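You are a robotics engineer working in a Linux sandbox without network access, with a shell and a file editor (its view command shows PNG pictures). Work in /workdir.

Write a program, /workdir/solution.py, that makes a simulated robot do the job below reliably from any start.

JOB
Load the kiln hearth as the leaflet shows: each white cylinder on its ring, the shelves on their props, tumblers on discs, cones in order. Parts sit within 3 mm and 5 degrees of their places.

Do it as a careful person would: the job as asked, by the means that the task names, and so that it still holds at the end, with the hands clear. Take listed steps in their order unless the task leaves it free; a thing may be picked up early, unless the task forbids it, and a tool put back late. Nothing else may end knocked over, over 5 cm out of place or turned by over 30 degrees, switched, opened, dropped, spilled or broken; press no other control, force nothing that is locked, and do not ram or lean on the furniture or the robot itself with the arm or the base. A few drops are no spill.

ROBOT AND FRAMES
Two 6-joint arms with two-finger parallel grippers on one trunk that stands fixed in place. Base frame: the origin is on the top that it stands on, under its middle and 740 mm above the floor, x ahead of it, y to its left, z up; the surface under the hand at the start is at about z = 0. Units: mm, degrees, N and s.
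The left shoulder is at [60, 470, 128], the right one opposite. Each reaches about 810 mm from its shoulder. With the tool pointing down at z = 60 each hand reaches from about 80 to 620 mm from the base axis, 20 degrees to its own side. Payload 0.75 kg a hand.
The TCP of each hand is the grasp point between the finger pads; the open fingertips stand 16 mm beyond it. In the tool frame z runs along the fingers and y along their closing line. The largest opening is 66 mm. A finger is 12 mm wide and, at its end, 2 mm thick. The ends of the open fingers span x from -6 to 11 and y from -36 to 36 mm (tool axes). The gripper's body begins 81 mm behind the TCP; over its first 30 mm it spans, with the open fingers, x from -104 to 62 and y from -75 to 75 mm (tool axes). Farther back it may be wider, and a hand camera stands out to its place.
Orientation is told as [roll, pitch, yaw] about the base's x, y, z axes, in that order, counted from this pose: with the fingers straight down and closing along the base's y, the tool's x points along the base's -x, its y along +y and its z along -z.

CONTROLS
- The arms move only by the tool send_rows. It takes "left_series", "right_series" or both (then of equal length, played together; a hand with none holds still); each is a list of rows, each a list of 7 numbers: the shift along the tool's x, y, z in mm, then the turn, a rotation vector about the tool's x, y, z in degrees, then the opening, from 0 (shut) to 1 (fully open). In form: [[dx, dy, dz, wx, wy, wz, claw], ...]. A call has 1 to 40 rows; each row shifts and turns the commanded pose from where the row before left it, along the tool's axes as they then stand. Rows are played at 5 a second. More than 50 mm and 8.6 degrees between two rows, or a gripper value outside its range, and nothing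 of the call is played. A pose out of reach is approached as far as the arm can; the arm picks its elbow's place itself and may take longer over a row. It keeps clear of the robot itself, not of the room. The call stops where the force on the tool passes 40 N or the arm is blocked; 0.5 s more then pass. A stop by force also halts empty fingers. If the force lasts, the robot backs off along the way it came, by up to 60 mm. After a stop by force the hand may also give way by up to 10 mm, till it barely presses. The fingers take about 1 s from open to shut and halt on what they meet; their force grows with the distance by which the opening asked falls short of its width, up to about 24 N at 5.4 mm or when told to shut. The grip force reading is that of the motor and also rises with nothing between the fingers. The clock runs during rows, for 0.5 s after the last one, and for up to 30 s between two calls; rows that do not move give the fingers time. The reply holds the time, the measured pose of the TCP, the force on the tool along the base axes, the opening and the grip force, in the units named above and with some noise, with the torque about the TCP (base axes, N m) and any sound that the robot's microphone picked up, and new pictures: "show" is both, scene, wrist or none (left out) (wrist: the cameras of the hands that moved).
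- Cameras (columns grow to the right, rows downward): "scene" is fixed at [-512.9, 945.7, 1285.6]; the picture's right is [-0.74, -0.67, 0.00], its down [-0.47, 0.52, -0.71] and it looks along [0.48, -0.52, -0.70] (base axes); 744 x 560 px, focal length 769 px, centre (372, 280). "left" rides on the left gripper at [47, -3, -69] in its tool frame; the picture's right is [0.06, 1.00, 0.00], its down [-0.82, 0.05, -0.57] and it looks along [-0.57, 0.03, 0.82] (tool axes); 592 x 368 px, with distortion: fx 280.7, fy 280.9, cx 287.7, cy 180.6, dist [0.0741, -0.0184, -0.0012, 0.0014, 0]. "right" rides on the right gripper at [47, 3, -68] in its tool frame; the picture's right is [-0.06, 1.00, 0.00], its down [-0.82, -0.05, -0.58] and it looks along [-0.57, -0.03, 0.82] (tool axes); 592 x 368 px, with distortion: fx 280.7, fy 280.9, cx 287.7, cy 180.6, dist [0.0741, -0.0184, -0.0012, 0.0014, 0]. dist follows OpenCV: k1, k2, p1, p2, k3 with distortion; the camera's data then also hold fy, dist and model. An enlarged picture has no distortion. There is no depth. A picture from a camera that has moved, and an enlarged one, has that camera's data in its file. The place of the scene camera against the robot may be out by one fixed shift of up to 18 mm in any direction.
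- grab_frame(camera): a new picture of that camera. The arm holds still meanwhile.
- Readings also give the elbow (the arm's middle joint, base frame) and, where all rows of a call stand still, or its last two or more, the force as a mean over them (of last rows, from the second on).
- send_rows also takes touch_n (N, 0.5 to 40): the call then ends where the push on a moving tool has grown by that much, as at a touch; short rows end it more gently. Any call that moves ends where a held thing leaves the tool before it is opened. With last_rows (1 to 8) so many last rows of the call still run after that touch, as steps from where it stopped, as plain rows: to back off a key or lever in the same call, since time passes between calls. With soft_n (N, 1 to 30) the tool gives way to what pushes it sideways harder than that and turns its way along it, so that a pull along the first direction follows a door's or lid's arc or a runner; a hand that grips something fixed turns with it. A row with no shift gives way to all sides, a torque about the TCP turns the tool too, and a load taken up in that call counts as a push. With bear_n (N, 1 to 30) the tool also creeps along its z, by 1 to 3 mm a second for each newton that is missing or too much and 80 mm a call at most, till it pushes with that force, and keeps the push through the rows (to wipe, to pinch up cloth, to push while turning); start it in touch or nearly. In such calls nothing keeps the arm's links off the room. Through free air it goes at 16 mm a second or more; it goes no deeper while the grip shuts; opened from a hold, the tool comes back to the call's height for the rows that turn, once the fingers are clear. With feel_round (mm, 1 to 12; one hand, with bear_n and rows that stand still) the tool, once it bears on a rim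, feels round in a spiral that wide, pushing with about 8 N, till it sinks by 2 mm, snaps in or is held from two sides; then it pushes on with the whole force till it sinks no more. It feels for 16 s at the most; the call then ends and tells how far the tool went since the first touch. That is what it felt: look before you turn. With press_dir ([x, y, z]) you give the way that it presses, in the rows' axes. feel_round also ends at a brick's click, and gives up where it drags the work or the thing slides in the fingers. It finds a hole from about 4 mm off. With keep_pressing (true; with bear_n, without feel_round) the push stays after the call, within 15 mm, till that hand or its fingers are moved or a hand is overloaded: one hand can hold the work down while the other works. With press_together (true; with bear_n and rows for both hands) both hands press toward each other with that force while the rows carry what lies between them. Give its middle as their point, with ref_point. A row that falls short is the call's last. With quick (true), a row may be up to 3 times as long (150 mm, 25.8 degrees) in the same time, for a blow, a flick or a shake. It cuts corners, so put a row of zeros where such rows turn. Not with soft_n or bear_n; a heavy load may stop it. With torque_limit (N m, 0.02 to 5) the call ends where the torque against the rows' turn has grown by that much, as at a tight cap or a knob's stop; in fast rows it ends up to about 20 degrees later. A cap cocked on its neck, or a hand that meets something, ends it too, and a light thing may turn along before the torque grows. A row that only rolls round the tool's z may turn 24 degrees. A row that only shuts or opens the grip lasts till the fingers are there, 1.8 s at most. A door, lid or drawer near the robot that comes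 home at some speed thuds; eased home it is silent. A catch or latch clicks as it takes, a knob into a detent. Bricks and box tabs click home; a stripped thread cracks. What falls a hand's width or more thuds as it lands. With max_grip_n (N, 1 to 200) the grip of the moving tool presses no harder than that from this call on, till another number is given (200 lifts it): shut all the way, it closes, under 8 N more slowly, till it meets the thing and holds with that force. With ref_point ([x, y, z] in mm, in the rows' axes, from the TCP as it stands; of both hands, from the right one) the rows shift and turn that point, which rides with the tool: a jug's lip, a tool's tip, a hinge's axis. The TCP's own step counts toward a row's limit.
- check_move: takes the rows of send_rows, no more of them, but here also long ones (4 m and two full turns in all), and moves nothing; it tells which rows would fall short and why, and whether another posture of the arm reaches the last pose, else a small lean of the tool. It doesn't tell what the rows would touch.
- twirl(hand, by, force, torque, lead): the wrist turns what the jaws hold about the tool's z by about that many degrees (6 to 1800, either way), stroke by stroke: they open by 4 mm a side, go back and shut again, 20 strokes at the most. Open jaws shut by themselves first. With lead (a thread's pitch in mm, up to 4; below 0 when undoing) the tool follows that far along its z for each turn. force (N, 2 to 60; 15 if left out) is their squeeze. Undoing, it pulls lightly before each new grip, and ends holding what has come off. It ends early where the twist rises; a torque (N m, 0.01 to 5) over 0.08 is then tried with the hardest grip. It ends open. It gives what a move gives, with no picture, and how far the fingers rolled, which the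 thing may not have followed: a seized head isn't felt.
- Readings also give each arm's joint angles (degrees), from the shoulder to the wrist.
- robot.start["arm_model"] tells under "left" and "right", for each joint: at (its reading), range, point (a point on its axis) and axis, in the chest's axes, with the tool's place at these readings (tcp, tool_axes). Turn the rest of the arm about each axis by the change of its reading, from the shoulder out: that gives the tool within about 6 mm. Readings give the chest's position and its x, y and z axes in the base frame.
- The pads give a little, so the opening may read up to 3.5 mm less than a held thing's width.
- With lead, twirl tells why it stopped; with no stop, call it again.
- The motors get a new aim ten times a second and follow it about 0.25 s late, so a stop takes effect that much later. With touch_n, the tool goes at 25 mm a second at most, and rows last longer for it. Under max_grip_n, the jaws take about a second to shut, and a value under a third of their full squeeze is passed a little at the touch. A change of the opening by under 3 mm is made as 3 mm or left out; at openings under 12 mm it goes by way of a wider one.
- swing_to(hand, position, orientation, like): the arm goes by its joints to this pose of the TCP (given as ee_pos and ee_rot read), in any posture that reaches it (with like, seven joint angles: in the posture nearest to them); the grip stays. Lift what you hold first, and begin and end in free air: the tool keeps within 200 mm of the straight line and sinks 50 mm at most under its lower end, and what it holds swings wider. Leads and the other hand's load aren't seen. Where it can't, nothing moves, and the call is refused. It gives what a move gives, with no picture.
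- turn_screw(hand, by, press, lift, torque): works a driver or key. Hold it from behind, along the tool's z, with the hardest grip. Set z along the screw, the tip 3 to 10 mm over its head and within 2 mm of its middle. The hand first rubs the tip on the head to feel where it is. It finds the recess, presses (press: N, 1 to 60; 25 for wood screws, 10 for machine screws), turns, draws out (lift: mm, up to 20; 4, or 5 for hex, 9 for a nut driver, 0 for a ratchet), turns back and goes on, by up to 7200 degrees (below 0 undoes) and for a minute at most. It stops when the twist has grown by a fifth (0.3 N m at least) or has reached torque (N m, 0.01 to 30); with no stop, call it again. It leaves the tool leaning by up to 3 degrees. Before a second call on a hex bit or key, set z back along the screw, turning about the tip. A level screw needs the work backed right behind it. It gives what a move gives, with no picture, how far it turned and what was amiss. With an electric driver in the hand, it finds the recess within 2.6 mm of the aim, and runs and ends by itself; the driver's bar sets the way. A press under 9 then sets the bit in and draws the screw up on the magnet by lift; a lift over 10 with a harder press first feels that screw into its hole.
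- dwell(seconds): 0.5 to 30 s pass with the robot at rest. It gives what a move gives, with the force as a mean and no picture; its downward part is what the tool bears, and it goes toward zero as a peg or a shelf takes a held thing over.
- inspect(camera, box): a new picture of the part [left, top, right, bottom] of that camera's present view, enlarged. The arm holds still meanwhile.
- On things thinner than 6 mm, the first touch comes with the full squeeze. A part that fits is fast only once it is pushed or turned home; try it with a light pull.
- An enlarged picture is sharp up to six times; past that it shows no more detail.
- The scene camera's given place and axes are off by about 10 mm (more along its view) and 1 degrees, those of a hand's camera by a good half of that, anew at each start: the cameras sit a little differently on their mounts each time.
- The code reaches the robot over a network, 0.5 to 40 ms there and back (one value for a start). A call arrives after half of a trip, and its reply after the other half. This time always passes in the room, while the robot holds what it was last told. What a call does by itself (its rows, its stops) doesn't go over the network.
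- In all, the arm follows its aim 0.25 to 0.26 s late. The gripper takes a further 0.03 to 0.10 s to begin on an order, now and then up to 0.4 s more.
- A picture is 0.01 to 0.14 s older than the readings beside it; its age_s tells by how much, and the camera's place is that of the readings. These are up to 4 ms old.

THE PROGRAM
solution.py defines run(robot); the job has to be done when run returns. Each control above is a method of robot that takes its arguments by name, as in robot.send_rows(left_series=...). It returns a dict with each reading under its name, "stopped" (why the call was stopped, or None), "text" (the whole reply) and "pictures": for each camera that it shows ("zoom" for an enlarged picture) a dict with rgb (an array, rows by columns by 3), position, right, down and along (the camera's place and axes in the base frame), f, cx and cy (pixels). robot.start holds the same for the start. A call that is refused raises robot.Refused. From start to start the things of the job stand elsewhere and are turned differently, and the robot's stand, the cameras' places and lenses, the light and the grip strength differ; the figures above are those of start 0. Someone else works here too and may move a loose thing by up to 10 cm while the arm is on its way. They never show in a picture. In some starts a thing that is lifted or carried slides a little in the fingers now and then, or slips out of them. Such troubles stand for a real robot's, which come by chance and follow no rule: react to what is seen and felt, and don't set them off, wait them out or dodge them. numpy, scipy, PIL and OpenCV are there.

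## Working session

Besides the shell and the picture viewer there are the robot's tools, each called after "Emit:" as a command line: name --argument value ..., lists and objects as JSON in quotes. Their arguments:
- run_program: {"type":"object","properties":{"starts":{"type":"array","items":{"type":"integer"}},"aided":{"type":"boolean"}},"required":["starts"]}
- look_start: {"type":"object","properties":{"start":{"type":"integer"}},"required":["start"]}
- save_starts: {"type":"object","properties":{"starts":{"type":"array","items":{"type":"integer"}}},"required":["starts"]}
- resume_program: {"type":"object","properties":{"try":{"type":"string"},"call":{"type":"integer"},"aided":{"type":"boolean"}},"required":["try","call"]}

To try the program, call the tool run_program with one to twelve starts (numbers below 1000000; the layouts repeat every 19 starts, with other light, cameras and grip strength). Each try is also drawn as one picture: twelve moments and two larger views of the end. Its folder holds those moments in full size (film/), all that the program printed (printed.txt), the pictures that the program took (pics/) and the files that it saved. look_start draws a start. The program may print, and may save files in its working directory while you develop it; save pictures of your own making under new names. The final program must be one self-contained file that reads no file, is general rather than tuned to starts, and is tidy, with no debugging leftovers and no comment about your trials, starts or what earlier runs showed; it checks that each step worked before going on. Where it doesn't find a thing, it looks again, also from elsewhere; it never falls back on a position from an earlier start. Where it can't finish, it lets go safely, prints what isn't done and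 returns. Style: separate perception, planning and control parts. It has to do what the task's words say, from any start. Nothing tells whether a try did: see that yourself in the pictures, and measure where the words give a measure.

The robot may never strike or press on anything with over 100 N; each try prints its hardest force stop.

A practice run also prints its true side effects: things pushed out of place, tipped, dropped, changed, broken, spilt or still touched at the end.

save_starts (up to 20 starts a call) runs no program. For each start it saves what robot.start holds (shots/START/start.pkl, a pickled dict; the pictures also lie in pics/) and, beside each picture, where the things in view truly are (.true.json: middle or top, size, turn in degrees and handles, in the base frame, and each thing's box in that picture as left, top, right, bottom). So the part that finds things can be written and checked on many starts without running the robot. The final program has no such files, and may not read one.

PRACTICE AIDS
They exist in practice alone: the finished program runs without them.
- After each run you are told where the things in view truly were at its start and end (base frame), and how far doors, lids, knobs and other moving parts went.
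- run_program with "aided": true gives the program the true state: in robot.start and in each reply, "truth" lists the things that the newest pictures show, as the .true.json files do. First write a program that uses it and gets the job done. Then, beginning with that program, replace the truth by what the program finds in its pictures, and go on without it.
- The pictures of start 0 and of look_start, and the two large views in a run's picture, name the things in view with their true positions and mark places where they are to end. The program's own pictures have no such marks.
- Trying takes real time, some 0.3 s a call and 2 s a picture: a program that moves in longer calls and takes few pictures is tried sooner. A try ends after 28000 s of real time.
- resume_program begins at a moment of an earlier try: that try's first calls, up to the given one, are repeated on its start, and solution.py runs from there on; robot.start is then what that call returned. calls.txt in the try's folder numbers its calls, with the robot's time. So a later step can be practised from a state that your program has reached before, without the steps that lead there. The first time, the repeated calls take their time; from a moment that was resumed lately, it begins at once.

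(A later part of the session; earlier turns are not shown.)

```bash
cd /workdir; cat src/g2_survey.py; cat src/b2_things.py
```

```text
# ======================================================================================================
# Control: moving the cameras to calibrate them and to find the things
# ======================================================================================================

SURVEY_ROUNDS = [[(200, 480), (200, 250), (330, 110), (350, 340), (500, 250), (520, 480)],
                 [(330, 600), (90, 330), (130, 100), (370, 60), (350, 350), (620, 330), (620, 600)],
                 [(180, 560), (60, 220), (240, 150), (260, 400), (440, 200), (450, 450), (650, 450)]]


class Surveyor:
    def __init__(self, cell):
        self.cell, self.world = cell, cell.world
        self.random, self.searches = np.random.default_rng(0), 0

    def sight_from_scene(self):
        """Find the hearth with the scene camera; while the arms hide it, they are parked in other ways."""
        cell = self.cell
        for rank in range(len(PARKS)):
            for arm in cell.arms:
                cell.park(arm, rank=rank)
            pose, support = find_hearth(cell.scene)
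            hearth = Body(HEARTH, pose)
            log("coarse hearth", pose[:3, 3], yaw_of(pose), support)  # dev
            sighting = support > 0.3 and sight_hearth(cell.scene.view(hearth.corners, 1.3), hearth)
            if sighting:
                return flat_pose(*pose[:2, 3], 0, yaw_of(pose)), sighting
        raise Trouble("the hearth was not found")

    def sight_from_arm(self, arm, sightings):
        """Look at the hearth from many postures, and refine the arms' models with each look."""
        cell, hearth, seen = self.cell, self.world.hearth, sightings[arm]
        for count in (10, 6, 6):
            target = hearth.position + Z * HEARTH_TOP
            for posture in calibration_postures(arm.model, target, arm.joints, cell.obstacles(arm), count, self.random):
                with contextlib.suppress(Trouble):
                    cell.go(arm, posture)
                sighting = sight_hearth(cell.cameras[arm].view(hearth.corners, 1.1 if len(seen) > 2 else 1.7), hearth)
                if sighting:
                    sighting.joints = arm.joints
                    seen.append(sighting)
                    models, hearth.pose = calibrate([a.model for a in sightings], list(sightings.values()), hearth.pose)
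                    for each, model in zip(sightings, models):
                        each.model = model
            log(arm.hand, "sightings", len(seen), np.array([np.linalg.norm(twist_between(arm.model.camera(s.joints), hearth.pose @ s.camera, hearth.position)[:3]) for s in seen]))  # dev
            if len(seen) >= 8:
                return cell.park(arm)
        raise Trouble(f"the {arm.hand} hand's camera does not see the hearth")

    def calibrate(self):
        """Calibrate the arms and the cameras on the hearth; anew if the hearth was moved meanwhile."""
        cell = self.cell
        for arm in cell.arms:
            arm.anchor()
        pose, sighting = self.sight_from_scene()
        for _ in range(3):
            self.world.hearth, before = Body(HEARTH, pose), sighting
            sightings = {arm: [] for arm in cell.arms}
            with contextlib.suppress(Trouble):
                for arm in cell.arms:
                    self.sight_from_arm(arm, sightings)
            pose, sighting = self.sight_from_scene()
            moved = twist_between(inverse(before.camera), inverse(sighting.camera))
            log("hearth in scene moved", moved)  # dev
            stayed = np.linalg.norm(moved[:2]) < 2 and np.linalg.norm(moved[3:]) < 1
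            if stayed and min(map(len, sightings.values())) >= 8:
                cell.scene.pose = place_scene_camera(cell.scene, sighting, self.world.hearth)
                return
        raise Trouble("the cameras could not be calibrated")

    def look_from_above(self, arm, target, distance, shuffle, slants=(10, 25, 35)):
        """Views of a spot from a near posture; or, with some shuffle (degrees), from one that is less near."""
        cell = self.cell
        postures = viewpoints(arm.model, target, (distance,), slants)
        ways = travel(arm.joints, postures) + self.random.uniform(0, shuffle, len(postures))
        postures = postures[np.argsort(ways)[:80]]
        postures = postures[arm_clearance(arm.model, postures, WIDEST, cell.obstacles(arm)) >= 40]
        cell.make_way(arm)
        for posture in postures[:20:7]:
            with contextlib.suppress(Trouble):
                arm.asked_opening = WIDEST
                cell.go(arm, posture)
                return cell.cameras[arm].tiles(2)
        return []

    def scene_views(self, centres, half):
        """Views of squares round some centres; of those that a parked arm hides, also with that arm swung aside."""
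        cell = self.cell
        squares = [np.vstack([level_grid(centre, half, half, half / 4) + z * Z for z in (0, 70)]) for centre in centres]
        views = [cell.scene.view(square, 1.0) for square in squares]
        for arm in cell.arms:
            unseen = [square[hidden(arm.model, arm.joints, square, cell.scene.pose[:3, 3])] for square in squares]
            again = [square for square, points in zip(squares, unseen) if len(points) > 0.2 * len(square)]
            if again:
                cell.park(arm, [np.vstack(unseen)])
                views += [cell.scene.view(square, 1.0) for square in again]
                cell.park(arm)
        return views

    def survey_views(self, spots, shuffle):
        """For each camera, views of the whole worktop."""
        cell, views = self.cell, {}
        for arm in cell.arms:
            targets = at_height(np.multiply(spots, [1, arm.side]), 20)
            views[cell.cameras[arm]] = [view for target in targets
                                        for view in self.look_from_above(arm, target, 380, shuffle)]
            cell.park(arm)
        views[cell.scene] = self.scene_views(itertools.product((140, 370, 600), np.arange(-2, 3) * 250), 120)
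        return views

    def find_missing(self, views, grid):
        """Add the missing parts that the views show to the world; unsure ones within the grid are looked for anew."""
        world = self.world
        for thing in world.unsure:
            if np.abs(grid - thing.position)[:, :2].max(1).min() < GRID:
                world.forget(thing)
        known = world.bodies(*world.clutter)
        dump_search('find', views, world, grid=grid[[0, -1]])  # dev
        found = find_parts(views, world.missing, world.hints, grid, world.supports, known) if world.missing else []
        for c in found: log(f"  found {c.part.kind.name} {c.part.position} tilt {angle_between(c.part.pose[:3, 2], Z):.0f} sup {c.fit.support:.2f} col {c.colour:.2f}")  # dev
        for candidate in found:
            world.add(replace(candidate.part, pose=seated(candidate.part), sure=candidate.plain))

    def survey(self):
        """Find the table, the fixtures, the parts and whatever else lies about."""
        world, by_camera = self.world, self.survey_views(SURVEY_ROUNDS[0], 0)
        for camera, views in by_camera.items():
            camera.neutral = balance_colours(views)
        views = sum(by_camera.values(), [])
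        offsets = [(BOARDS[1], 280 * Y), (BOARDS[-1], -280 * Y), (LEAFLET, 160 * X), (TABLETOP, -20 * X)]
        wanted = [(shape, world.hearth.position + offset) for shape, offset in offsets]
        found = find_fixtures(views, wanted, world.hearth)
        log("fixtures", *[f"{b.position[:2]} {yaw_of(b.pose):.1f} {f.support:.2f};" for b, f in found], "hearth", world.hearth.position)  # dev
        *world.boards, leaflet, world.table = [body for body, _ in found]
        world.fixtures = [leaflet]
        self.find_missing(views, level_grid(*WORKTOP, GRID))
        world.clutter = find_clutter(views, world.bodies(), world.table)
        world.fixtures.append(Body(WALLS, world.table.pose))
        self.search_everywhere(bool(world.unsure))

    def search(self, near):
        """Look for the missing parts round a spot, from two sides; and everywhere, if they aren't plainly there."""
        cell, world = self.cell, self.world
        arm = min(cell.arms, key=lambda each: np.linalg.norm(each.tool[:3, 3] - near))
        target = near * [1, 1, 0] + 30 * Z
        views = [view for shuffle in (0, 150) for view in self.look_from_above(arm, target, 340, shuffle)]
        cell.park(arm)
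        views += self.scene_views(rectangle(160, 160, *near[:2]), 90)
        others = world.unsure
        self.find_missing(views, level_grid(near[:2], 170, 170, GRID))
        self.search_everywhere(len(world.unsure) > len(others))

    def search_everywhere(self, in_doubt=False):
        """If in doubt, or while parts are missing, look over the whole worktop again, each time from elsewhere."""
        world, unsure = self.world, self.world.unsure
        for needed in (in_doubt, False):
            if needed or world.missing:
                self.searches += 1
                spots, shuffle = SURVEY_ROUNDS[self.searches % len(SURVEY_ROUNDS)], 60 * (self.searches // 2)
                self.find_missing(sum(self.survey_views(spots, shuffle).values(), []), level_grid(*WORKTOP, GRID))
        for thing in unsure:
            if thing.kind in world.missing and not any(overlap(thing, other) for other in world.parts):
                world.add(thing)

    def views_of_load(self, shuffle):
        """Slanting views from both hands, lined up with the load and then, more truly, with its footing alone."""
        world, views = self.world, []
        middle = np.mean([body.position for body in world.load], axis=0)
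        for arm in self.cell.arms:
            own = self.look_from_above(arm, middle, 300, shuffle, (40, 50))
            for bodies, spread, reach in ((world.load, 3.0, 5.0), (world.footing, 1.5, 1.8)):
                line_up(own, bodies, middle, np.repeat([spread, spread / 3], 3), reach, world.bodies(*bodies))
            views += own
            self.cell.park(arm)
        return views

    def follow_hearth(self):
        """Find the hearth anew; its load has gone along with it."""
        world, cell = self.world, self.cell
        for arm in cell.arms:
            cell.park(arm)
        pose, _ = find_hearth(cell.scene)
        shift = flat_pose(*pose[:2, 3], 0, yaw_of(pose)) @ inverse(world.hearth.pose)
        views, pivot = [cell.scene.view(transform(shift, world.hearth.corners), 1.6)], world.hearth.position
        fits = [register(views, world.load, pivot, (150, 150, 0.1, 0.02, 0.02, 30), reach, start=start)
                for start, reach in ((shift, 4.0), (np.eye(4), 4.0), (np.eye(4), 20.0))]
        shift = max(fits, key=lambda fit: fit.merit).shift
        for body in world.load:
            body.pose = shift @ body.pose

    def review(self, limits):
        """Look the load over. A part that two looks show to be gone or beyond its limit no longer counts as loaded."""
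        world, faults = self.world, dict(self.world.loaded)
        for shuffle in (0, 120):
            if faults:
                views = self.views_of_load(shuffle)
                snap("review", views, world.load)  # dev
                errors = {slot: measure_loaded(views, world, slot) for slot in PLAN if slot in faults}
                faults = {slot: error for slot, error in errors.items() if error > limits[slot]}
        for slot, error in faults.items():
            log("FAULT", slot.name, f"{error:.2f}")  # dev
            (world.unload if error < np.inf else world.forget)(world.loaded[slot])
        if np.inf in faults.values():
            self.search(world.hearth.position)


# ======================================================================================================
# Models: the things of the job, and the leaflet's plan
# ======================================================================================================

TABLE_SIZE = np.array([800, 1400])
HEARTH_TOP, POCKET_DEPTH = 46.0, 5.0
RINGS = {"wide": (31, 43, 0), "narrow": (21, -43, 40), "medium": (26, -43, -34)}
POCKETS = [(x, y) for x in (43, -43) for y in (94, -94)]
BOARD_SIZE, BOARD_TOP, SLAT_TOP = (290, 260), 9.0, 17.0
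SOCKETS, SOCKET_DEPTH, SOCKET_PLAY = (34, 0, -34), 9.0, 0.6
CONE_RADII = (10.4, 3.95)
TOLERANCE = np.array([3.0, 5.0])   # mm and degrees


def hearth_shape():
    """The hearth; its x points to the rear, its origin lies on the table under the plate's middle."""
    shape = Shape(3.0).add_box(rectangle(176, 250), 26, HEARTH_TOP, 0, (0, 1, 1))
    for radius, x, y in RINGS.values():
        shape.add_ring(radius, 1.8, x, y, HEARTH_TOP)
    for x, y in POCKETS:
        shape.add_recess(rectangle(58.5, 30.4, x, y), HEARTH_TOP, 0.5)
    shape.solids += [block((-90, -127, 0), (90, 127, 26)), block((-120, -50, 5), (-90, 50, 22))]
    return shape


def plaque_shape():
    shape = Shape(2.0).add_box(rectangle(29.7, 99.7), -7, 7)
    for y in SOCKETS:
        shape.add_recess(polygon(12.0, 3, 0, y), 6, 1.0)   # the lower edge of its bevel
    return shape


def tile_shape():
    shape = Shape(2.0).add_box(rectangle(33.8, 35.9), -35, -28.2, 1.2, (0.3, 0.3, 1), Shape.ROUND)
    shape.add_box(rectangle(7.1, 35.9), -28.2, -11, 1.2, (0, 0.3, 0), Shape.ROUND)
    return shape.add_box(rectangle(7.2, 35.9), -11, 19, 1.2, (0.7, 1, 1), Shape.ROUND)


def shelf_shape():
    shape = Shape(4.0).add_box(rectangle(58, 226), -5, 5, (1, 0, 1))
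    shape.samples[np.abs(shape.samples[:, 3]) > 0.5, 16] *= 3   # the short edges alone fix it lengthwise
    return shape


def cone_shape():
    base, top = (at_height(polygon(radius, 3), z) for radius, z in zip(CONE_RADII, (-30, 30)))
    return Shape(2.0).add_prism(base, top, 0, (0.7, 1, 2.5))


def board_shape(with_rack):
    shape = Shape(5.0).add_box(rectangle(*BOARD_SIZE), 0, BOARD_TOP, 0, (0.3, 0, 1))
    if with_rack:
        shape.add_box(rectangle(34, 124, -116, -60), BOARD_TOP, 17, 0, (0.3, 0, 1))
    else:
        for y in (80, -80):
            shape.add_box(rectangle(160, 12, 58, y), BOARD_TOP, SLAT_TOP, 0, (0, 0, 0.3))
    return shape


def leaflet_shape():
    """The leaflet on its stand; the origin is the middle of its lower edge."""
    side = np.array([[0, 0, 0], [188, 0, 0], [166, 0, 252]], float)
    shape = solids_shape(Solid(np.vstack([side + Y * 210, side - Y * 210])))
    corners = [side[0] + Y * 210, side[0] - Y * 210, side[2] - Y * 210, side[2] + Y * 210]
    face = unit(cross(corners[1] - corners[0], corners[2] - corners[1]))
    for start, end in zip(corners, corners[1:] + corners[:1]):
        tangent = unit(end - start)
        shape.add_edge(along(start, end, 6.0), tangent, face, face, bright=cross(face, tangent))
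    return shape


HEARTH = hearth_shape()
FIREBOX = solids_shape(block((-88, -125, HEARTH_TOP), (88, 125, 100)))   # the space between hearth and shelves
BOARDS = {1: board_shape(False), -1: board_shape(True)}
LEAFLET = leaflet_shape()
TABLETOP = Shape(8.0).add_box(rectangle(*TABLE_SIZE), -30, 0, 0, (0, 0, 1))
WALLS = solids_shape(block((400, -900, 0), (600, 900, 1200)), block((-600, -900, 0), (600, -700, 1200)))
GROUND = Body(solids_shape(block((-2000, -2000, -100), (2000, 2000, 0))), np.eye(4))


@dataclass(eq=False)
class Kind:
    """A kind of part, in the frame in which it is loaded: z up, x to the hearth's rear."""
    name: str
    shape: Shape
    tint: tuple            # log(red / green) and log(blue / green), less those of the grey table
    turns: int             # it looks the same after 1 / turns of a turn about its z; 0 for a round part
    rests: tuple           # the directions that can point down when it lies on a level, the usual one first
    leans: tuple           # some that are likely to when it leans on something
    flips: bool = False    # it looks the same upside down
    mottle: float = 0.0    # how far its tint varies from spot to spot

    @property
    def vivid(self):
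        """Whether its colour sets it apart from the table and the boards."""
        return np.linalg.norm(self.tint) > 0.4

    @cached_property
    def symmetries(self):
        count = self.turns or 24
        spins = [make_pose(turn(Z * 360 * i / count)) for i in range(count)]
        return np.array(spins + [spin @ make_pose(turn(X * 180)) for spin in spins if self.flips])

    @cached_property
    def mass_centre(self):
        corners = self.shape.corners
        grid = np.array(list(itertools.product(*np.linspace(corners.min(0), corners.max(0), 24).T)))
        return Z * grid[Body(self.shape, np.eye(4)).distance(grid) < 0.01, 2].mean()

    @cached_property
    def grain(self):
        """How near to its pose a guess has to come for the fit to find it."""
        return 1.3 * self.shape.bounds[1] ** 0.5

    @cached_property
    def tumbles(self):
        """Turns about its centre of mass that, between them, come near to every way in which it can look."""
        rotations, half = Rotation.random(60000, 0).as_matrix(), np.ptp(self.shape.corners, axis=0) / 2
        tree, covered, poses = KDTree((rotations * half).reshape(-1, 9)), np.zeros(len(rotations), bool), []
        for index, rotation in enumerate(rotations):
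            if not covered[index]:
                alike = (rotation @ self.symmetries[:, :3, :3] * half).reshape(-1, 9)
                covered[list(itertools.chain(*tree.query_ball_point(alike, self.grain)))] = True
                poses.append(make_pose(rotation, -rotation @ self.mass_centre))
        return np.array(poses)

    @cached_property
    def undersides(self):
        """For each of its tumbles, points on the side that is down."""
        undersides = []
        for points in transform_each(self.tumbles, np.vstack([solid.surface for solid in self.shape.solids])):
            points = points[np.argsort(points[:, 2])].astype(np.float32)
            undersides.append(points[np.unique(points[:, :2] // (0.9 * self.grain) @ [1, 1000], return_index=True)[1]])
        return undersides

    def resting(self, down, x, y, level, yaw):
        """The pose in which it lies on a level with the given direction down."""
        axis = cross(down, -Z) if abs(down[2]) < 0.999 else X
        rotation = turn(Z * yaw) @ turn(unit(axis) * angle_between(down, -Z))
        return make_pose(rotation, (x, y, level + (self.shape.corners @ down).max()))

    def yaws(self, down, step):
        """The yaws at which it looks different, when it lies with the given direction down."""
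        same = sum(angle_between(symmetry[:3, :3] @ down, down) < 1 for symmetry in self.symmetries)
        return np.linspace(0, 360 / same, 1 if same > 6 else int(np.ceil(360 / same / step)), endpoint=False)


def leaning(towards, angle):
    """The direction that points down in a part that leans by the angle."""
    return np.sin(np.radians(angle)) * towards - np.cos(np.radians(angle)) * Z


def cup(name, diameter, height, tint):
    return Kind(name, Cylinder(diameter / 2, height, 2.0, 1.8, 3.4, 7.0), tint, 0, (-Z, X, Z), (leaning(X, 15),))


def cone(name, tint):
    return Kind(name, cone_shape(), tint, 3, (-Z, unit([-60, 0, 3.22])), (leaning(-X, 25), leaning(-X, 55)))


WHITE = (0.04, -0.02)
WIDE = cup("wide cylinder", 56, 48, WHITE)
MEDIUM = cup("medium cylinder", 46, 54, WHITE)
NARROW = cup("narrow cylinder", 36, 60, WHITE)
GREEN = cup("green tumbler", 42, 52, (-0.21, -0.15))
BLUE = cup("blue tumbler", 42, 52, (-0.24, 0.34))
PROP = Kind("prop", Shape().add_box(rectangle(54, 26), -37.5, 37.5, (1, 0, 1)), (0.21, -0.31), 2,
            (-Z, Y, X), (leaning(Y, 22), leaning(X, 16)), True)
SHELF = Kind("shelf", shelf_shape(), (0.04, -0.15), 2, (-Z, Z), (), True, 0.08)
DISC = Kind("disc", Cylinder(25.96, 8, 1.0, 1.0), (0.52, -0.31), 0, (-Z,), (leaning(X, 15), leaning(X, 40)), True)
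PLAQUE = Kind("plaque", plaque_shape(), (0.01, 0.02), 1, (-Z, Z, X, -X, Y, -Y), (leaning(X, 18), leaning(-X, 18)))
TILE = Kind("tile", tile_shape(), (0.47, -0.18), 2, (-Z, unit([47.2, 0, 13.3]), Y), (leaning(Y, 15), leaning(X, 15)))
YELLOW = cone("yellow cone", (0.12, -0.76))
PINK = cone("pink cone", (0.43, 0.11))
PURPLE = cone("purple cone", (0.22, 0.47))
CONES = [YELLOW, PINK, PURPLE]
KINDS = [WIDE, MEDIUM, NARROW, GREEN, BLUE, PROP, SHELF, DISC, PLAQUE, TILE, *CONES]
COUNTS = {kind: {PROP: 4, SHELF: 2, DISC: 2}.get(kind, 1) for kind in KINDS}


@dataclass(eq=False)
class Part(Body):
    """A body of a kind."""
    kind: Kind = None
    sure: bool = True   # whether it has been plainly seen

    @property
    def surface(self):
        return transform(self.pose, np.vstack([solid.surface for solid in self.shape.solids]))


def part(kind, pose):
    return Part(kind.shape, pose, kind)


def twins(thing, others):
    """A cone's mirror images in its faces share many edges with it; these are the ones that would rest better."""
    def oddness(pose):
        downs = -(pose @ thing.kind.symmetries)[:, 2, :3]
        lean = min(angle_between(downs, rest).min() for rest in thing.kind.rests)
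        sunk = -min(body.distance(transform(pose, thing.shape.corners)).min() for body in supports)
        return lean + 3 * max(sunk - 1, 0)

    if thing.kind not in CONES:
        return []
    supports = [GROUND, *(body for body in others if body.shape in (HEARTH, SHELF.shape, *BOARDS.values()))]
    foot, top = (np.array([-radius / 2, 0, z]) for radius, z in zip(CONE_RADII, (-30, 30)))
    images = thing.pose @ thing.kind.symmetries @ motion(np.append(np.zeros(3), 180 * unit(top - foot)), foot)
    return [part(thing.kind, pose) for pose in images if oddness(pose) < oddness(thing.pose) - 2]


@dataclass(eq=False)
class Slot:
    """A place in the leaflet: its pose in the hearth's frame, and the places that it rests on."""
    name: str
    kind: Kind
    pose: np.ndarray
    bases: tuple = ()
    depth: float = 0.0   # of the recess that it goes into

    @property
    def level(self):
        return transform(self.pose, self.kind.shape.corners)[:, 2].min()


def leaflet_plan():
    """The places in the order of the leaflet's steps."""
    def slot(name, kind, x, y, level, bases=(), depth=0.0):
        return Slot(name, kind, kind.resting(-Z, x, y, level - depth, 0), tuple(bases), depth)

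    def top(base):
        return transform(base.pose, base.kind.shape.corners)[:, 2].max()

    rows, sides = {"rear": 43, "front": -43}, {"left": 1, "right": -1}
    cups = [slot(kind.name, kind, *RINGS[ring][1:], HEARTH_TOP)
            for ring, kind in (("narrow", NARROW), ("wide", WIDE), ("medium", MEDIUM))]
    props = {(row, side): slot(f"{row} {side} prop", PROP, x, 94 * sides[side], HEARTH_TOP, (), POCKET_DEPTH)
             for side in ("right", "left") for row, x in rows.items()}
    rear, front = (slot(f"{row} shelf", SHELF, x, 0, top(props[row, "left"]), [props[row, side] for side in sides])
                   for row, x in rows.items())
    discs = [slot(f"{side} disc", DISC, 43, 55 * sign, top(rear), [rear]) for side, sign in sides.items()]
    tumblers = [slot(kind.name, kind, *disc.pose[:2, 3], top(disc), [disc]) for kind, disc in zip((GREEN, BLUE), discs)]
    plaque = slot("plaque", PLAQUE, -43, 40, top(front), [front])
    tile = slot("tile", TILE, -43, -65, top(front), [front])
    cones = [slot(kind.name, kind, -43, 40 + y, top(plaque), [plaque], SOCKET_DEPTH)
             for kind, y in zip(CONES, SOCKETS)]
    return [*cups, *props.values(), rear, front, *discs, *tumblers, plaque, tile, *cones]


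PLAN = leaflet_plan()
LEVELS = {kind: np.array([0, BOARD_TOP, SLAT_TOP, *(slot.level for slot in PLAN if slot.kind in (kind, WIDE, DISC))])
          for kind in KINDS}
LEVELS[SHELF] = LEVELS[SHELF][LEVELS[SHELF] != BOARD_TOP]   # on a board, the shelves lie on its slats
```

```bash
cd /workdir; cat src/g3_handling.py
```

```text
# ======================================================================================================
# Control: picking and placing, guided by the cameras
# ======================================================================================================

NUDGES = np.vstack([np.zeros((2, 3)), at_height(polygon(0.8, 3), 0)])   # of the aim, on each try at a recess
HELD_UP = 4.5                              # by so much more than friction explains, an arm has met something
IN_HAND = (1.2, 0.3, 1.2, 0.5, 1.0, 0.7)   # the spread of a held part's pose, along the tool's axes


class Handler:
    """Carries out one transfer."""

    def __init__(self, cell, transfer, slot, anew):
        self.cell, self.world, self.transfer, self.slot = cell, cell.world, transfer, slot
        self.delicate = anew or slot.depth == SOCKET_DEPTH or cell.scene.is_low_over(transfer.goal[:3, 3])
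        self.arm, self.thing = transfer.arm, transfer.thing
        self.camera, self.calibrated = cell.cameras[self.arm], self.arm.model
        self.witness = cell.scene            # the camera that gives a second view of the placing
        self.width, self.opening = float(transfer.grasp.widths), float(transfer.grasp.openings)
        self.origin = self.thing.pose
        self.grip = self.first_grip = None   # the tool's pose in the frame of the part, while that is held
        self.mishap = None                   # where the tool was when trouble came

    @property
    def others(self):
        return self.world.bodies(self.thing)

    def lose(self, thing, why):
        self.world.forget(thing)
        raise Lost(f"the {thing.kind.name} {why}", thing.position)

    def check_surroundings(self, spot):
        """Make sure that the loose parts round a spot are still where they were."""
        near = [other for other in self.world.loose
                if other is not self.thing and np.linalg.norm(other.position - spot) < 200]
        if near:
            points = np.vstack([other.corners for other in near])
            views = [self.camera.view(points, 1.1), self.cell.scene.view(points, 1.1)]
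            for other in near:
                if not still_there(views, other, self.world.bodies(other)):
                    self.lose(other, "is no longer where it was")

    def sight_resting(self, views, reach):
        """Measure the part; as the level that it rests on is known, an error of height is the arm's."""
        arm, thing = self.arm, self.thing
        fit = fit_resting(views, thing, self.others, reach)
        found = part(thing.kind, fit.shift @ thing.pose)
        log(f"   sight {twist_between(thing.pose, found.pose)} sup {fit.support:.2f} ev {fit.evidence:.0f}"); snap("sight", views, [found], self.others)  # dev
        if fit.support < 0.4 and fit.expected > 25:
            self.lose(thing, "is not where it should be")
        thing.pose, thing.sure = seated(found), thing.sure or fit.support > 0.66
        if np.linalg.norm(turn_vector(fit.shift[:3, :3])) > 30 and thing.kind.turns:
            raise Trouble(f"the {thing.kind.name} is turned otherwise than it seemed")
        arm.model = arm.model.moved(make_pose(position=thing.position - found.position))

    def close_up(self, padding=1.4):
        return [self.camera.view(self.thing.corners, padding)]

    def approach(self):
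        """Bring the open fingers round the part; returns the grasp in the part's frame."""
        arm, thing, cell = self.arm, self.thing, self.cell
        grip = inverse(thing.pose) @ self.transfer.tool
        cell.make_way(arm)
        arm.asked_opening = self.opening
        cell.go(arm, arm.model.joints(lookout(arm.model, self.transfer.tool, self.opening, cell.obstacles(arm))))
        self.sight_resting(self.close_up(1.8), 8.0)
        self.check_surroundings(thing.position)
        if Relief(self.others).hand_room((thing.pose @ grip)[None], self.opening)[0] < 0.6 * TIGHTEST:
            raise Trouble(f"there is no room for that grasp on the {thing.kind.name}")
        up = way_out(thing.pose @ grip)
        arm.glide(shifted(thing.pose @ grip, HOVER * up), 20.0)
        self.sight_resting(self.close_up(), 4.0)
        arm.settle(shifted(thing.pose @ grip, HOVER * up), 1.2)
        arm.glide(shifted(thing.pose @ grip, 4 * up), 10.0)
        self.sight_resting(self.close_up(), 3.0)
        arm.settle(shifted(thing.pose @ grip, 4 * up), 0.9)
        if (arm.tool - thing.pose @ grip)[:3, 3] @ up > 4 + HELD_UP:
            raise Trouble(f"something holds the hand up on its way to the {thing.kind.name}")
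        arm.glide(thing.pose @ grip, 3.0, free=False)
        log("   at grasp", twist_between(thing.pose @ grip, arm.tool))  # dev
        return grip

    def grasp(self):
        """Shut the fingers on the part, and measure where that has left it."""
        arm, thing, grip = self.arm, self.thing, self.approach()
        arm.set_fingers(0)
        log(f"   gap {arm.opening:.1f} of {self.width:.1f}", twist_between(thing.pose @ grip, arm.tool))  # dev
        if not arm.holding or not -4.5 < arm.opening - self.width < (4.0 if thing.kind in CONES else 1.5):
            raise Trouble(f"the fingers did not close squarely on the {thing.kind.name}")
        across, closing = arm.tool[:3, :2].T
        centring = closing * (closing @ twist_between(thing.pose @ grip, arm.tool)[:3])
        righting = motion(np.append(centring, across * self.transfer.skew), transform(arm.tool, PADS))
        centred = Body(thing.shape, righting @ thing.pose)
        views = self.close_up()
        fit = register(views, [centred], centred.position, (0.7, 0.7, 0.3, 0.5, 0.5, 1.5), 1.5, self.others)
        log(f"   closed {twist_between(np.eye(4), inverse(arm.tool) @ fit.shift @ arm.tool, 9 * Z)} sup {fit.support:.2f} ev {fit.evidence:.0f}"); snap("closed", views, [Body(thing.shape, fit.shift @ centred.pose)], self.others)  # dev
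        self.origin = thing.pose = fit.shift @ centred.pose
        self.grip = self.first_grip = inverse(thing.pose) @ arm.tool

    def push(self):
        """Push the part along with the fingertips, step by step and only while it yields."""
        arm, thing, shift = self.arm, self.thing, self.transfer.goal[:3, 3] - self.thing.position
        grip = self.approach()
        start = thing.pose @ grip
        for tool in straight_line(start, shifted(start, shift), 10.0)[1:]:
            arm.glide(tool, 4.0, free=False)
            log("   pushing", twist_between(tool, arm.tool)[:3], arm.force)  # dev
            if (tool - arm.tool)[:3, 3] @ unit(shift) > 5.5:
                break
        arm.back_off(-6 * unit(shift))
        thing.pose = shifted(thing.pose, (arm.tool - start)[:3, 3] * [1, 1, 0])
        self.lose(thing, "was pushed aside")

    def raise_part(self):
        self.move_part(shifted(self.thing.pose, HOVER * Z), 9.0)
        self.arm.model = self.calibrated
        self.sight_held(self.close_up())

    def track(self):
        self.thing.pose = self.arm.tool @ inverse(self.grip)

    def move_part(self, pose, stride, within=None, free=True):
        """Take the held part in a straight line to a pose, and settle it there if a tolerance is given."""
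        try:
            self.arm.glide(pose @ self.grip, stride, free)
            if within:
                self.arm.settle(pose @ self.grip, within)
        finally:
            self.track()

    def sight_held(self, views):
        arm, thing = self.arm, self.thing
        if not arm.holding:
            raise Trouble(f"the {thing.kind.name} slipped out")
        self.track()
        fit = fit_held(views, thing, arm.tool, self.first_grip, self.others)
        snap("held", views, [Body(thing.shape, fit.shift @ thing.pose)], self.others)  # dev
        self.adopt(fit)
        return fit

    def adopt(self, fit):
        """Take over a fit of the held part, if the pictures bear it out."""
        if fit.support > 0.4:
            self.thing.pose = fit.shift @ self.thing.pose
            self.grip = inverse(self.thing.pose) @ self.arm.tool

    def look_over_load(self):
        """Views of the part from the hand and from afar, lined up with the load; and the arm's error's covariance."""
        arm, world, pivot = self.arm, self.world, transform(self.arm.tool, PADS)
        load, others = world.load, world.bodies(*world.load)
        near = [*self.close_up(), self.camera.view(np.vstack([body.corners for body in load]), 1.0)]
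        place = part(self.thing.kind, world.target(self.slot))
        afar = [self.witness.view(np.vstack([self.thing.corners, place.corners]), 1.2)]
        fit = line_up(near, load, pivot, self.camera.DRIFT, 2.5, others)
        arm.model = arm.model.moved(inverse(fit.shift))
        check = line_up(afar, load, pivot, self.witness.DRIFT, 2.5, others)
        log(f"   drift {twist_between(np.eye(4), fit.shift, pivot)} sup {fit.support:.2f} ev {fit.evidence:.0f} scene {twist_between(np.eye(4), check.shift, pivot)[:3]} {check.support:.2f}/{check.evidence:.0f}"); snap("drift", [near[1], *afar], load, others)  # dev
        if max(fit.support, check.support) < 0.3 and fit.expected > 100:
            raise Shifted("the hearth is no longer where it was")
        if self.slot.depth and self.slot.bases:   # a socket leaves so little play that its plaque is measured each time
            plaque = world.loaded[self.slot.bases[0]]
            found = register(near, [plaque], plaque.position, (1, 1, 0.1, 0.05, 0.05, 1), 3.0, world.bodies(plaque))
            log(f"   plaque {twist_between(np.eye(4), found.shift, plaque.position)} {found.support:.2f}/{found.evidence:.0f}")  # dev
            if found.support > 0.5:
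                plaque.pose = found.shift @ plaque.pose
                line_up(afar, [plaque], pivot, (0.4, 0.4, 0.4, 0.02, 0.02, 0.02), 1.0, world.bodies(plaque))
        blank_edges([near[0], *afar], load, others, 0.8)
        return near[:1], afar, doubt(fit, self.camera.DRIFT)

    def sight_over_load(self):
        """Measure the held part against the load: with the hand's camera, and then what that leaves open from afar."""
        near, afar, spread = self.look_over_load()
        spread = spread + doubt(self.sight_held(near), tool_spread(self.arm.tool, IN_HAND))
        fit = fit_from_afar(afar, self.thing, transform(self.arm.tool, PADS), spread, self.others)
        log(f"   afar {twist_between(np.eye(4), fit.shift, fit.pivot)} {fit.support:.2f}/{fit.evidence:.0f}")  # dev
        self.adopt(fit)

    def bring_above(self, goals):
        """Carry the part over the best of the goals; returns that goal and the height from which to let go."""
        arm, thing, relief = self.arm, self.thing, Relief(self.others)
        for _ in range(4):
            goal, drop = plan_placing(arm, thing, self.width, goals, relief)
            above = shifted(goal, HOVER * Z)
            if np.linalg.norm(twist_between(thing.pose, above)) < 10:
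                return goal, drop
            self.cell.make_way(arm)
            self.cell.go(arm, arm.model.joints(above @ self.grip), thing)
            self.sight_held(self.close_up())
        raise Trouble(f"the {thing.kind.name} keeps moving in the fingers")

    def lower(self, pose, depth):
        """Bring the part down to a pose: without pressing on a level, and into a recess while it goes on sinking."""
        def height():
            return self.thing.position[2] - pose[2, 3]

        if not depth:
            self.move_part(shifted(pose, 0.007 * self.thing.shape.bounds[1] * Z), 3.0, free=False)
        before = np.inf
        while depth and 1.2 < height() < before - 0.7:
            before = height()
            self.move_part(shifted(pose, max(before - 4.5, -2.0) * Z), 3.0, free=False)

    def has_arrived(self, pose, depth, slack):
        """Whether the held part is near enough to a pose to be let go."""
        across, height, angle = map(np.linalg.norm, np.split(twist_between(pose, self.thing.pose), [2, 3]))
        if depth:
            return angle < 3 * slack and across < 2 * slack and height < 0.4 * depth
        return angle < 3 * slack and across < slack and height < 3 * slack

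    def set_down(self, pose, depth, slack):
        """Settle the part just over a pose and lower it; again, but for a socket, if friction has led it astray."""
        for growth in (1.0,) if depth == SOCKET_DEPTH else (1.0, 1.15, 1.3):
            self.move_part(shifted(pose, (depth + 2.8) * Z), 5.0, 0.6 * slack)
            above = twist_between(pose, self.thing.pose)  # dev
            if self.thing.position[2] - pose[2, 3] > depth + 5.3:   # something is in the way
                log("   in the way", above)  # dev
                break
            self.lower(pose, depth)
            log("   lowered", above[:3], twist_between(pose, self.thing.pose), self.arm.force)  # dev
            if self.has_arrived(pose, depth, growth * slack):
                break

    def aim(self, goal, final):
        """Measure the held part; returns the goal, brought up to date."""
        if not final:
            self.sight_held(self.close_up())
            return goal
        self.sight_over_load()
        return nearest_symmetry(self.thing.kind, self.world.target(self.slot), goal)

    def place(self, goals, final):
        """Set the part down at one of the goals, let go once it is seen there, and see where it has come to rest."""
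        depth, slack = (self.slot.depth, 0.9) if final else (0.0, 2.0)
        for attempt, nudge in enumerate(NUDGES):
            goal, drop = self.bring_above(goals)
            if not final:
                self.check_surroundings(goal[:3, 3])
            elif self.delicate:
                self.witness = self.cell.post_watch(self.arm, self.thing, goal)
                log("   witness", self.witness.name)  # dev
            for height in (12, 5) if depth == SOCKET_DEPTH else (12,):
                self.move_part(shifted(self.aim(goal, final), (drop + depth + height) * Z), 10.0)
            goal = self.aim(goal, final)
            self.set_down(shifted(goal, drop * Z + nudge * (depth > 0)), depth, slack)
            goal = self.aim(goal, final)
            log("   at goal", twist_between(shifted(goal, drop * Z), self.thing.pose))  # dev
            if self.has_arrived(shifted(goal, drop * Z), depth, slack * (1.9 + 0.3 * attempt)):
                return self.release(goal, final)
            self.lift()
        raise Trouble(f"the {self.thing.kind.name} does not go into its place")

    def straighten(self, goal):
        """Set a part right where it lies, with its riders in it."""
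        self.set_down(self.aim(goal, True), 0.0, 0.7)
        self.release(goal, True)

    def release(self, goal, final):
        self.let_go(goal)
        self.sight_resting(sum(self.look_over_load()[:2], []) if final else self.close_up(), 5.0)

    def lift(self):
        self.arm.back_off(HOVER * Z)
        self.track()

    def let_go(self, goal):
        self.arm.set_fingers(self.opening)
        self.thing.pose, self.grip = goal, None
        self.arm.back_off(HOVER * way_out(self.arm.tool))

    def put_aside(self):
        """Get rid of the held part: on a free spot, or where it was taken, or else on whatever lies under it."""
        thing, relief = self.thing, Relief(self.others)
        self.lift()
        for downs in (thing.kind.rests[:1], thing.kind.rests, None):
            goals = relay_poses(thing.kind, relief, self.world, thing.position, downs) if downs else self.origin[None]
            try:
                return self.place(goals, False)
            except Trouble as trouble:
                log("   put aside:", trouble)  # dev
                if self.grip is None:
                    raise
                if not self.arm.holding:
                    return self.recover()
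        with contextlib.suppress(Trouble):
            self.arm.back_off(Z * (relief.height(thing.corners) - thing.corners[:, 2]).max())
        self.track()
        self.let_go(thing.pose)
        self.lose(thing, "had to be let go")

    def recover(self):
        """After trouble, leave the hand empty and clear of the part."""
        arm = self.arm
        if self.grip is not None and arm.holding and not self.world.riders(self.thing):
            return self.put_aside()
        if arm.holding:
            arm.set_fingers(self.opening)
        if self.grip is not None:
            self.track()
        arm.back_off(HOVER * way_out(arm.tool))
        if self.grip is not None:
            self.lose(self.thing, "slipped out")

    def run(self):
        try:
            if not self.width:
                return self.push()
            self.grasp()
            if self.world.riders(self.thing):
                return self.straighten(self.transfer.goal)
            self.raise_part()
            self.place(self.transfer.goal[None], self.transfer.final)
        except Trouble as trouble:
            log("TROUBLE", trouble)  # dev
            self.mishap = self.arm.tool[:3, 3]
            self.recover()
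            raise
        finally:
            self.arm.model = self.calibrated
            self.cell.make_way(self.arm)
```

```bash
cd /workdir; for d in runs/063_* runs/065_*; do echo -n "$d: "; grep -h "RESULT" $d/printed.txt | sed -E 's/.*RESULT (.*) [0-9.]+ mm.*/\1/' | awk '{printf "%s|", substr($0,1,10)}'; echo; done
```

```text
runs/063_start1042: 
runs/063_start1053: 
runs/063_start1098: 
runs/063_start318: 
runs/063_start382: 
runs/063_start385: 
runs/063_start395: 
runs/063_start400: 
runs/063_start401: 
runs/063_start402: 
runs/063_start403: 
runs/063_start409: 
runs/065_start405: 
runs/065_start406: 
runs/065_start407: 
runs/065_start408: 
runs/065_start410: 
runs/065_start411: 
runs/065_start412: 
runs/065_start413: 
runs/065_start415: 
runs/065_start416: 
runs/065_start417: 
runs/065_start418: 
```

```bash
cd /workdir; ls runs/065_start405; cat dev/full_stub.py; cat dev/sum.py; N=1500 python dev/sum.py 065 | cut -c1-400 | head -80
```

```text
calls.pkl
calls.txt
ck
end.pkl
film
film.png
fm
log.txt
pics
printed.txt
snap
solution.py
trace.pkl
import sys; sys.path.insert(0,'/workdir/dev')
from live import *
def run(robot):
    job=begin(robot)
    try:
        if job.world.table is None: job.prepare()
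        job.work()
    except Exception:
        log(traceback.format_exc()); print(traceback.format_exc()[-200:])
    job.withdraw(); dump(job,'end.pkl')
    log('END',len(job.world.loaded),f"t={max(x.reply['time_s'] for x in job.cell.arms):.0f} cpu={time.process_time():.0f} mem={resource.getrusage(0).ru_maxrss//1000}")
    print('loaded',len(job.world.loaded))
import sys,re,glob
for d in sorted(sum((glob.glob(f'/workdir/runs/{a}*') for a in sys.argv[1:]),[])):
    out=[];n=0
    try: L=open(d+'/log.txt').read().split('\n')
    except: continue
    for l in L:
        m=re.match(r'\[(\d+)\] ?(.*)',l)
        if not m:
            if 'Error' in l or 'lib.Trouble' in l: out.append('!! '+l[:100])
            continue
        n,t=m[1],m[2]
        ab=lambda s:''.join(w[0] for w in s.split()[:-1])+s.split()[-1][:4]
        if q:=re.match(r'(.*?): (.*?) at (\[.*?\]) by (\w+) tilt (\d+) skew (\S+) cost (\S+) final (\w+) to (.*)',t):
            own=q[1].endswith(q[2]); 
            out.append(f'|{n} {ab(q[1])}'+('' if own else f'[{ab(q[2])}]')+f' {q[4][0].upper()}{q[5]}'+(f's{q[6]}' if q[6]!='0' else '')+(f' c{float(q[7]):.0f}' if float(q[7])>12 else '')+('' if q[8]=='True' else ' relay'))
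        elif q:=re.match(r'RESULT .*? (\S+) mm (\S+) deg',t): out.append(f'={q[1]}/{q[2]}')
        elif re.match(r'TROUBLE|FAULT|END|NOTE',t): out.append(f'<{n} '+re.sub(r'the |TROUBLE |; the comm.*|stopped in row \d+ \(\w+ hand\): ','',t)[:70]+'>')
        elif t.startswith('   at goal'): out.append('.')
    s=' '.join(out).replace(' . =','='); print(d.split('/')[-1],s[:int(__import__('os').environ.get('N',1500))],'\n')
065_start405 |134 ncyli R30=0.9/0.0 |171 wcyli R30=0.6/0.0 |207 mcyli R10=0.8/0.0 |255 rrprop L30=1.1/0.7 |303 frprop L20=0.6/0.2 |345 rlprop L10=0.8/0.1 |379 flprop L30=0.6/0.3 |432 rshel L15=0.6/0.1 |469 fshel L5=1.7/0.2 |517 ldisc R40 .=1.1/0.0 |592 rdisc R20=0.5/0.0 |628 gtumb R50=0.9/0.0 |664 btumb R30=1.1/0.0 |704 plaq R30=1.7/0.1 |747 tile R40=1.1/0.6 |807 ycone R40=0.3/1.3 |850 pcone R40=0

065_start406 |132 ncyli R10=0.8/0.0 |179 wcyli R10=0.2/0.0 |222 mcyli R0=0.8/0.0 |262 rrprop R20=0.9/0.0 |302 frprop R30=0.6/0.1 |339 rlprop L20=0.3/0.1 |391 flprop L10=0.8/0.2 |437 rshel L40=0.7/0.2 |474 fshel L25=0.5/0.2 |520 ldisc R5=0.3/0.0 |568 rdisc R10=0.4/0.0 |603 gtumb R30=1.3/0.0 |642 btumb R10=0.5/0.0 |680 plaq R10=2.1/0.2 |718 plaq R10=1.8/0.5 |755 tile R0=1.3/0.1 <818 FAULT green tumb

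065_start407 |132 ncyli R20 <138 narrow cylinder is not where it should be> |154 ncyli R20=0.4/0.0 |193 wcyli R30=0.4/0.0 |227 mcyli R10=0.5/0.0 |269 rrprop L30=0.6/0.0 |309 frprop L20=0.6/0.0 |348 rlprop L10=0.3/0.0 |383 flprop L30=0.6/0.3 |435 rshel L15=0.9/0.1 |473 fshel L0=1.1/0.1 |524 ldisc R40=1.2/0.0 |562 rdisc R20=0.8/0.0 |604 gtumb R50=0.3/0.0 |644 btumb R30=1.8/0.0 |684 plaq R12s-7 c19 r

065_start408 |135 ncyli R10=0.6/0.0 |173 wcyli R0=0.7/0.0 |212 mcyli R0=0.7/0.0 |252 rrprop R20 . . .=0.3/0.1 |398 frprop L40=1.3/0.3 |440 rlprop L10=0.6/0.1 |481 flprop L0=0.6/0.1 |533 rshel L35=0.5/0.0 |571 fshel L20=0.8/0.1 |621 ldisc R20=1.1/0.0 |662 rdisc R10=1.1/0.0 |705 gtumb R30=0.9/0.0 |744 btumb R10=1.2/0.0 |786 plaq R10=1.7/0.2 |834 tile R0=1.6/0.6 |890 ycone R20=0.3/0.4 |937 pcone R10=

065_start410 |226 ncyli R10=1.1/0.0 |275 wcyli R10=0.6/0.0 |311 mcyli R14=0.4/0.0 |350 rrprop R50=0.8/0.3 |393 frprop L10 relay . |421 frprop R30=0.7/0.3 |461 rlprop L20=0.9/0.4 |503 flprop L10=0.9/0.1 |554 rshel L40=0.7/0.1 |592 fshel L25=0.8/0.1 |642 ldisc R20=1.0/0.0 |686 rdisc R10=0.8/0.0 |724 gtumb R20=1.0/0.0 |764 btumb R10=0.6/0.0 |805 plaq R10=1.2/0.1 |848 tile R0=0.6/0.1 |902 ycone R20=0.

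065_start411 |226 ncyli R20=1.3/0.0 |264 wcyli R20=0.7/0.0 |303 mcyli R10=0.6/0.0 |337 rrprop L40=0.8/0.1 |377 frprop L30=0.6/0.2 |416 rlprop L20=0.9/0.0 |462 flprop L10=0.8/0.1 |512 rshel L20=0.4/0.4 |561 fshel L10=0.5/0.5 |609 ldisc R30=0.8/0.0 |656 rdisc R1=0.9/0.0 |695 gtumb R24=1.0/0.0 |742 btumb R20=1.4/0.0 |783 plaq R20 c22=1.3/0.0 |826 tile R10=1.1/0.1 |875 ycone R11 c38 relay . |904 ycone

065_start412 |132 ncyli R10=0.8/0.0 |170 wcyli R10=0.3/0.0 |212 mcyli R0=1.3/0.0 |249 rrprop L10 relay . |280 rrprop R30=0.7/0.4 |324 frprop L10 relay . |355 frprop R30=1.0/0.0 |402 rlprop L20=0.3/0.6 |453 flprop L10=0.4/0.4 |509 rshel L35=1.1/0.0 |552 fshel L25=0.6/0.2 |616 ldisc R20=1.0/0.0 |659 rdisc R10 <667 disc is not where it should be> |683 rdisc R10=0.7/0.0 |731 gtumb R30=1.6/0.0 |772 btu

065_start413 |132 ncyli R20=0.9/0.0 |171 wcyli R20=1.2/0.0 |211 mcyli R10=0.7/0.0 |246 rrprop L30=0.3/0.2 |283 frprop L20 .=0.9/0.2 |342 rlprop L10=0.7/0.0 |383 flprop L8=0.6/0.1 |430 rshel L15=1.3/0.2 |467 fshel L5=0.3/0.1 |514 ldisc R40=1.2/0.0 |554 rdisc R20=1.1/0.0 |599 gtumb R40=0.8/0.0 |635 btumb R20=0.5/0.0 |672 plaq R14 c12 relay . |700 plaq R30=1.8/0.0 |735 tile R10=0.5/0.4 |787 ycone R40

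065_start415 |136 ncyli R30=1.1/0.0 |174 wcyli R30=0.9/0.0 |214 mcyli R3=1.1/0.0 |251 rrprop R30=0.5/0.0 |289 frprop L20=0.7/0.1 |336 rlprop L10 <349 left arm stopped: held thing left tool> |381 rlprop L10=0.6/0.0 |420 flprop L20=0.2/0.2 |468 rshel L15=1.5/0.3 |507 fshel L5=0.6/0.1 |558 ldisc R40=0.9/0.0 |601 rdisc R20=1.3/0.0 |648 gtumb R50=1.4/0.0 |691 btumb R30=1.1/0.0 |732 plaq R30=5.5/0.3 |76

065_start416 |133 ncyli R10=1.1/0.0 |167 wcyli R10=0.9/0.0 |206 mcyli R10=0.5/0.0 |242 rrprop R30 <260 right arm stopped: held thing left tool> |291 rrprop L0 relay . |320 rrprop R30=0.7/0.1 |361 frprop L10 relay . |390 frprop R30 <407 right arm stopped: held thing left tool> |439 frprop R30=0.4/0.2 |479 rlprop L20=0.9/0.3 |522 flprop L40 c24 relay . |551 flprop L10 <553 prop is not where it shoul

065_start417 |138 ncyli R30=1.5/0.0 |179 wcyli R30=0.7/0.0 |220 mcyli R10=0.5/0.0 |255 rrprop L30=1.0/0.4 |295 frprop L20=0.4/0.1 |330 rlprop L10=0.4/0.3 |365 flprop L17s-14 c44 <379 left arm stopped: held thing left tool> |401 flprop L12s-7 c18=1.3/0.1 |457 rshel L15=1.3/0.3 |492 fshel L5=0.6/0.2 |535 ldisc R40=1.2/0.0 |569 rdisc R12=2.1/0.0 |609 rdisc R30=2.4/0.0 |649 rdisc R30=1.4/0.0 |682 gtum

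065_start418 |133 ncyli R30=1.0/0.0 |170 wcyli R30=0.6/0.0 |209 mcyli R20=1.1/0.0 |248 rrprop L30=0.9/0.1 |287 frprop L20=0.3/0.2 |330 rlprop L40=0.5/0.4 |373 flprop L0 c17 relay . |401 flprop L40=1.1/0.1 |451 rshel L15=0.8/0.1 |489 fshel L5 <502 left arm stopped: held thing left tool> |530 fshel L10=0.7/0.0 |583 ldisc R40=1.3/0.0 |624 rdisc R20=1.1/0.0 |665 gtumb R50=1.3/0.0 |708 btumb R30 <714 b
```

```bash
cd /workdir; N=3000 python dev/sum.py 063 065 | grep -v '^ *$' | python -c "
import sys,re
for l in sys.stdin:
    name=l.split()[0]
    items=re.findall(r'\|\d+ (\S+) [^|<]*?(=\S+)|<(\d+ FAULT[^>]*)>',l)
    print(name,' '.join((a if a else '<'+c.split(' ',2)[2]+'>') for a,b,c in items))
"
```

```text
063_start1042 ncyli wcyli mcyli rrprop frprop rlprop flprop rshel fshel ldisc rdisc gtumb btumb plaq tile ycone pcone pcone
063_start1053 ncyli wcyli mcyli rrprop frprop rlprop flprop rshel fshel ldisc rdisc gtumb btumb plaq tile ycone pcone pcone <plaque 1.05> plaq
063_start1098 ncyli wcyli mcyli rrprop frprop rlprop flprop rshel fshel ldisc rdisc gtumb gtumb btumb plaq tile ycone pcone pcone
063_start318 ncyli wcyli mcyli rrprop frprop rlprop flprop rshel fshel ldisc rdisc gtumb btumb plaq tile ycone pcone pcone
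063_start382 ncyli wcyli mcyli rrprop frprop rlprop flprop rshel fshel ldisc rdisc gtumb btumb plaq tile ycone pcone pcone
063_start385 ncyli wcyli mcyli rrprop frprop rlprop flprop rshel fshel ldisc rdisc gtumb btumb plaq tile ycone pcone pcone <green tumbler 0.74> <plaque 0.75> gtumb <plaque 1.61> plaq
063_start395 ncyli wcyli mcyli rrprop frprop rlprop flprop rshel fshel ldisc rdisc gtumb btumb plaq tile ycone pcone pcone
063_start400 ncyli wcyli mcyli rrprop frprop rlprop flprop rshel fshel ldisc rdisc gtumb btumb plaq tile ycone pcone pcone <plaque 0.80> plaq
063_start401 ncyli wcyli mcyli rrprop frprop rlprop flprop rshel fshel <front shelf 0.78> fshel ldisc rdisc gtumb btumb plaq tile ycone pcone pcone
063_start402 ncyli wcyli mcyli rrprop frprop rlprop flprop rshel fshel ldisc rdisc gtumb btumb plaq tile ycone pcone pcone
063_start403 ncyli wcyli mcyli rrprop frprop rlprop flprop rshel fshel ldisc rdisc gtumb btumb plaq tile <front right prop 2.69> frprop fshel plaq tile ycone pcone pcone <plaque 1.03> plaq
063_start409 ncyli wcyli mcyli rrprop frprop rlprop flprop rshel fshel ldisc rdisc gtumb gtumb btumb plaq tile ycone pcone pcone
065_start405 ncyli wcyli mcyli rrprop frprop rlprop flprop rshel fshel ldisc rdisc gtumb btumb plaq tile ycone pcone pcone <plaque 0.78> plaq
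065_start406 ncyli wcyli mcyli rrprop frprop rlprop flprop rshel fshel ldisc rdisc gtumb btumb plaq plaq tile <green tumbler 0.83> gtumb ycone pcone pcone
065_start407 ncyli wcyli mcyli rrprop frprop rlprop flprop rshel fshel ldisc rdisc gtumb btumb plaq tile ycone pcone pcone <plaque 0.85> plaq
065_start408 ncyli wcyli mcyli rrprop frprop rlprop flprop rshel fshel ldisc rdisc gtumb btumb plaq tile ycone pcone pcone
065_start410 ncyli wcyli mcyli rrprop frprop rlprop flprop rshel fshel ldisc rdisc gtumb btumb plaq tile ycone pcone pcone
065_start411 ncyli wcyli mcyli rrprop frprop rlprop flprop rshel fshel ldisc rdisc gtumb btumb plaq tile ycone pcone pcone <plaque 0.98> plaq
065_start412 ncyli wcyli mcyli rrprop frprop rlprop flprop rshel fshel ldisc rdisc gtumb btumb plaq plaq tile ycone pcone pcone <plaque 1.07> plaq
065_start413 ncyli wcyli mcyli rrprop frprop rlprop flprop rshel fshel ldisc rdisc gtumb btumb plaq tile ycone pcone pcone
065_start415 ncyli wcyli mcyli rrprop frprop rlprop flprop rshel fshel ldisc rdisc gtumb btumb plaq plaq tile ycone pcone pcone <plaque 1.05> plaq
065_start416 ncyli wcyli mcyli rrprop frprop rlprop flprop rshel fshel ldisc rdisc gtumb btumb plaq tile ycone pcone pcone <plaque 0.78> plaq
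065_start417 ncyli wcyli mcyli rrprop frprop rlprop flprop rshel fshel ldisc rdisc rdisc rdisc gtumb gtumb btumb plaq tile ycone pcone pcone
065_start418 ncyli wcyli mcyli rrprop frprop rlprop flprop rshel fshel ldisc rdisc gtumb btumb plaq plaq tile ycone pcone pcone <plaque 0.95> plaq plaq
```

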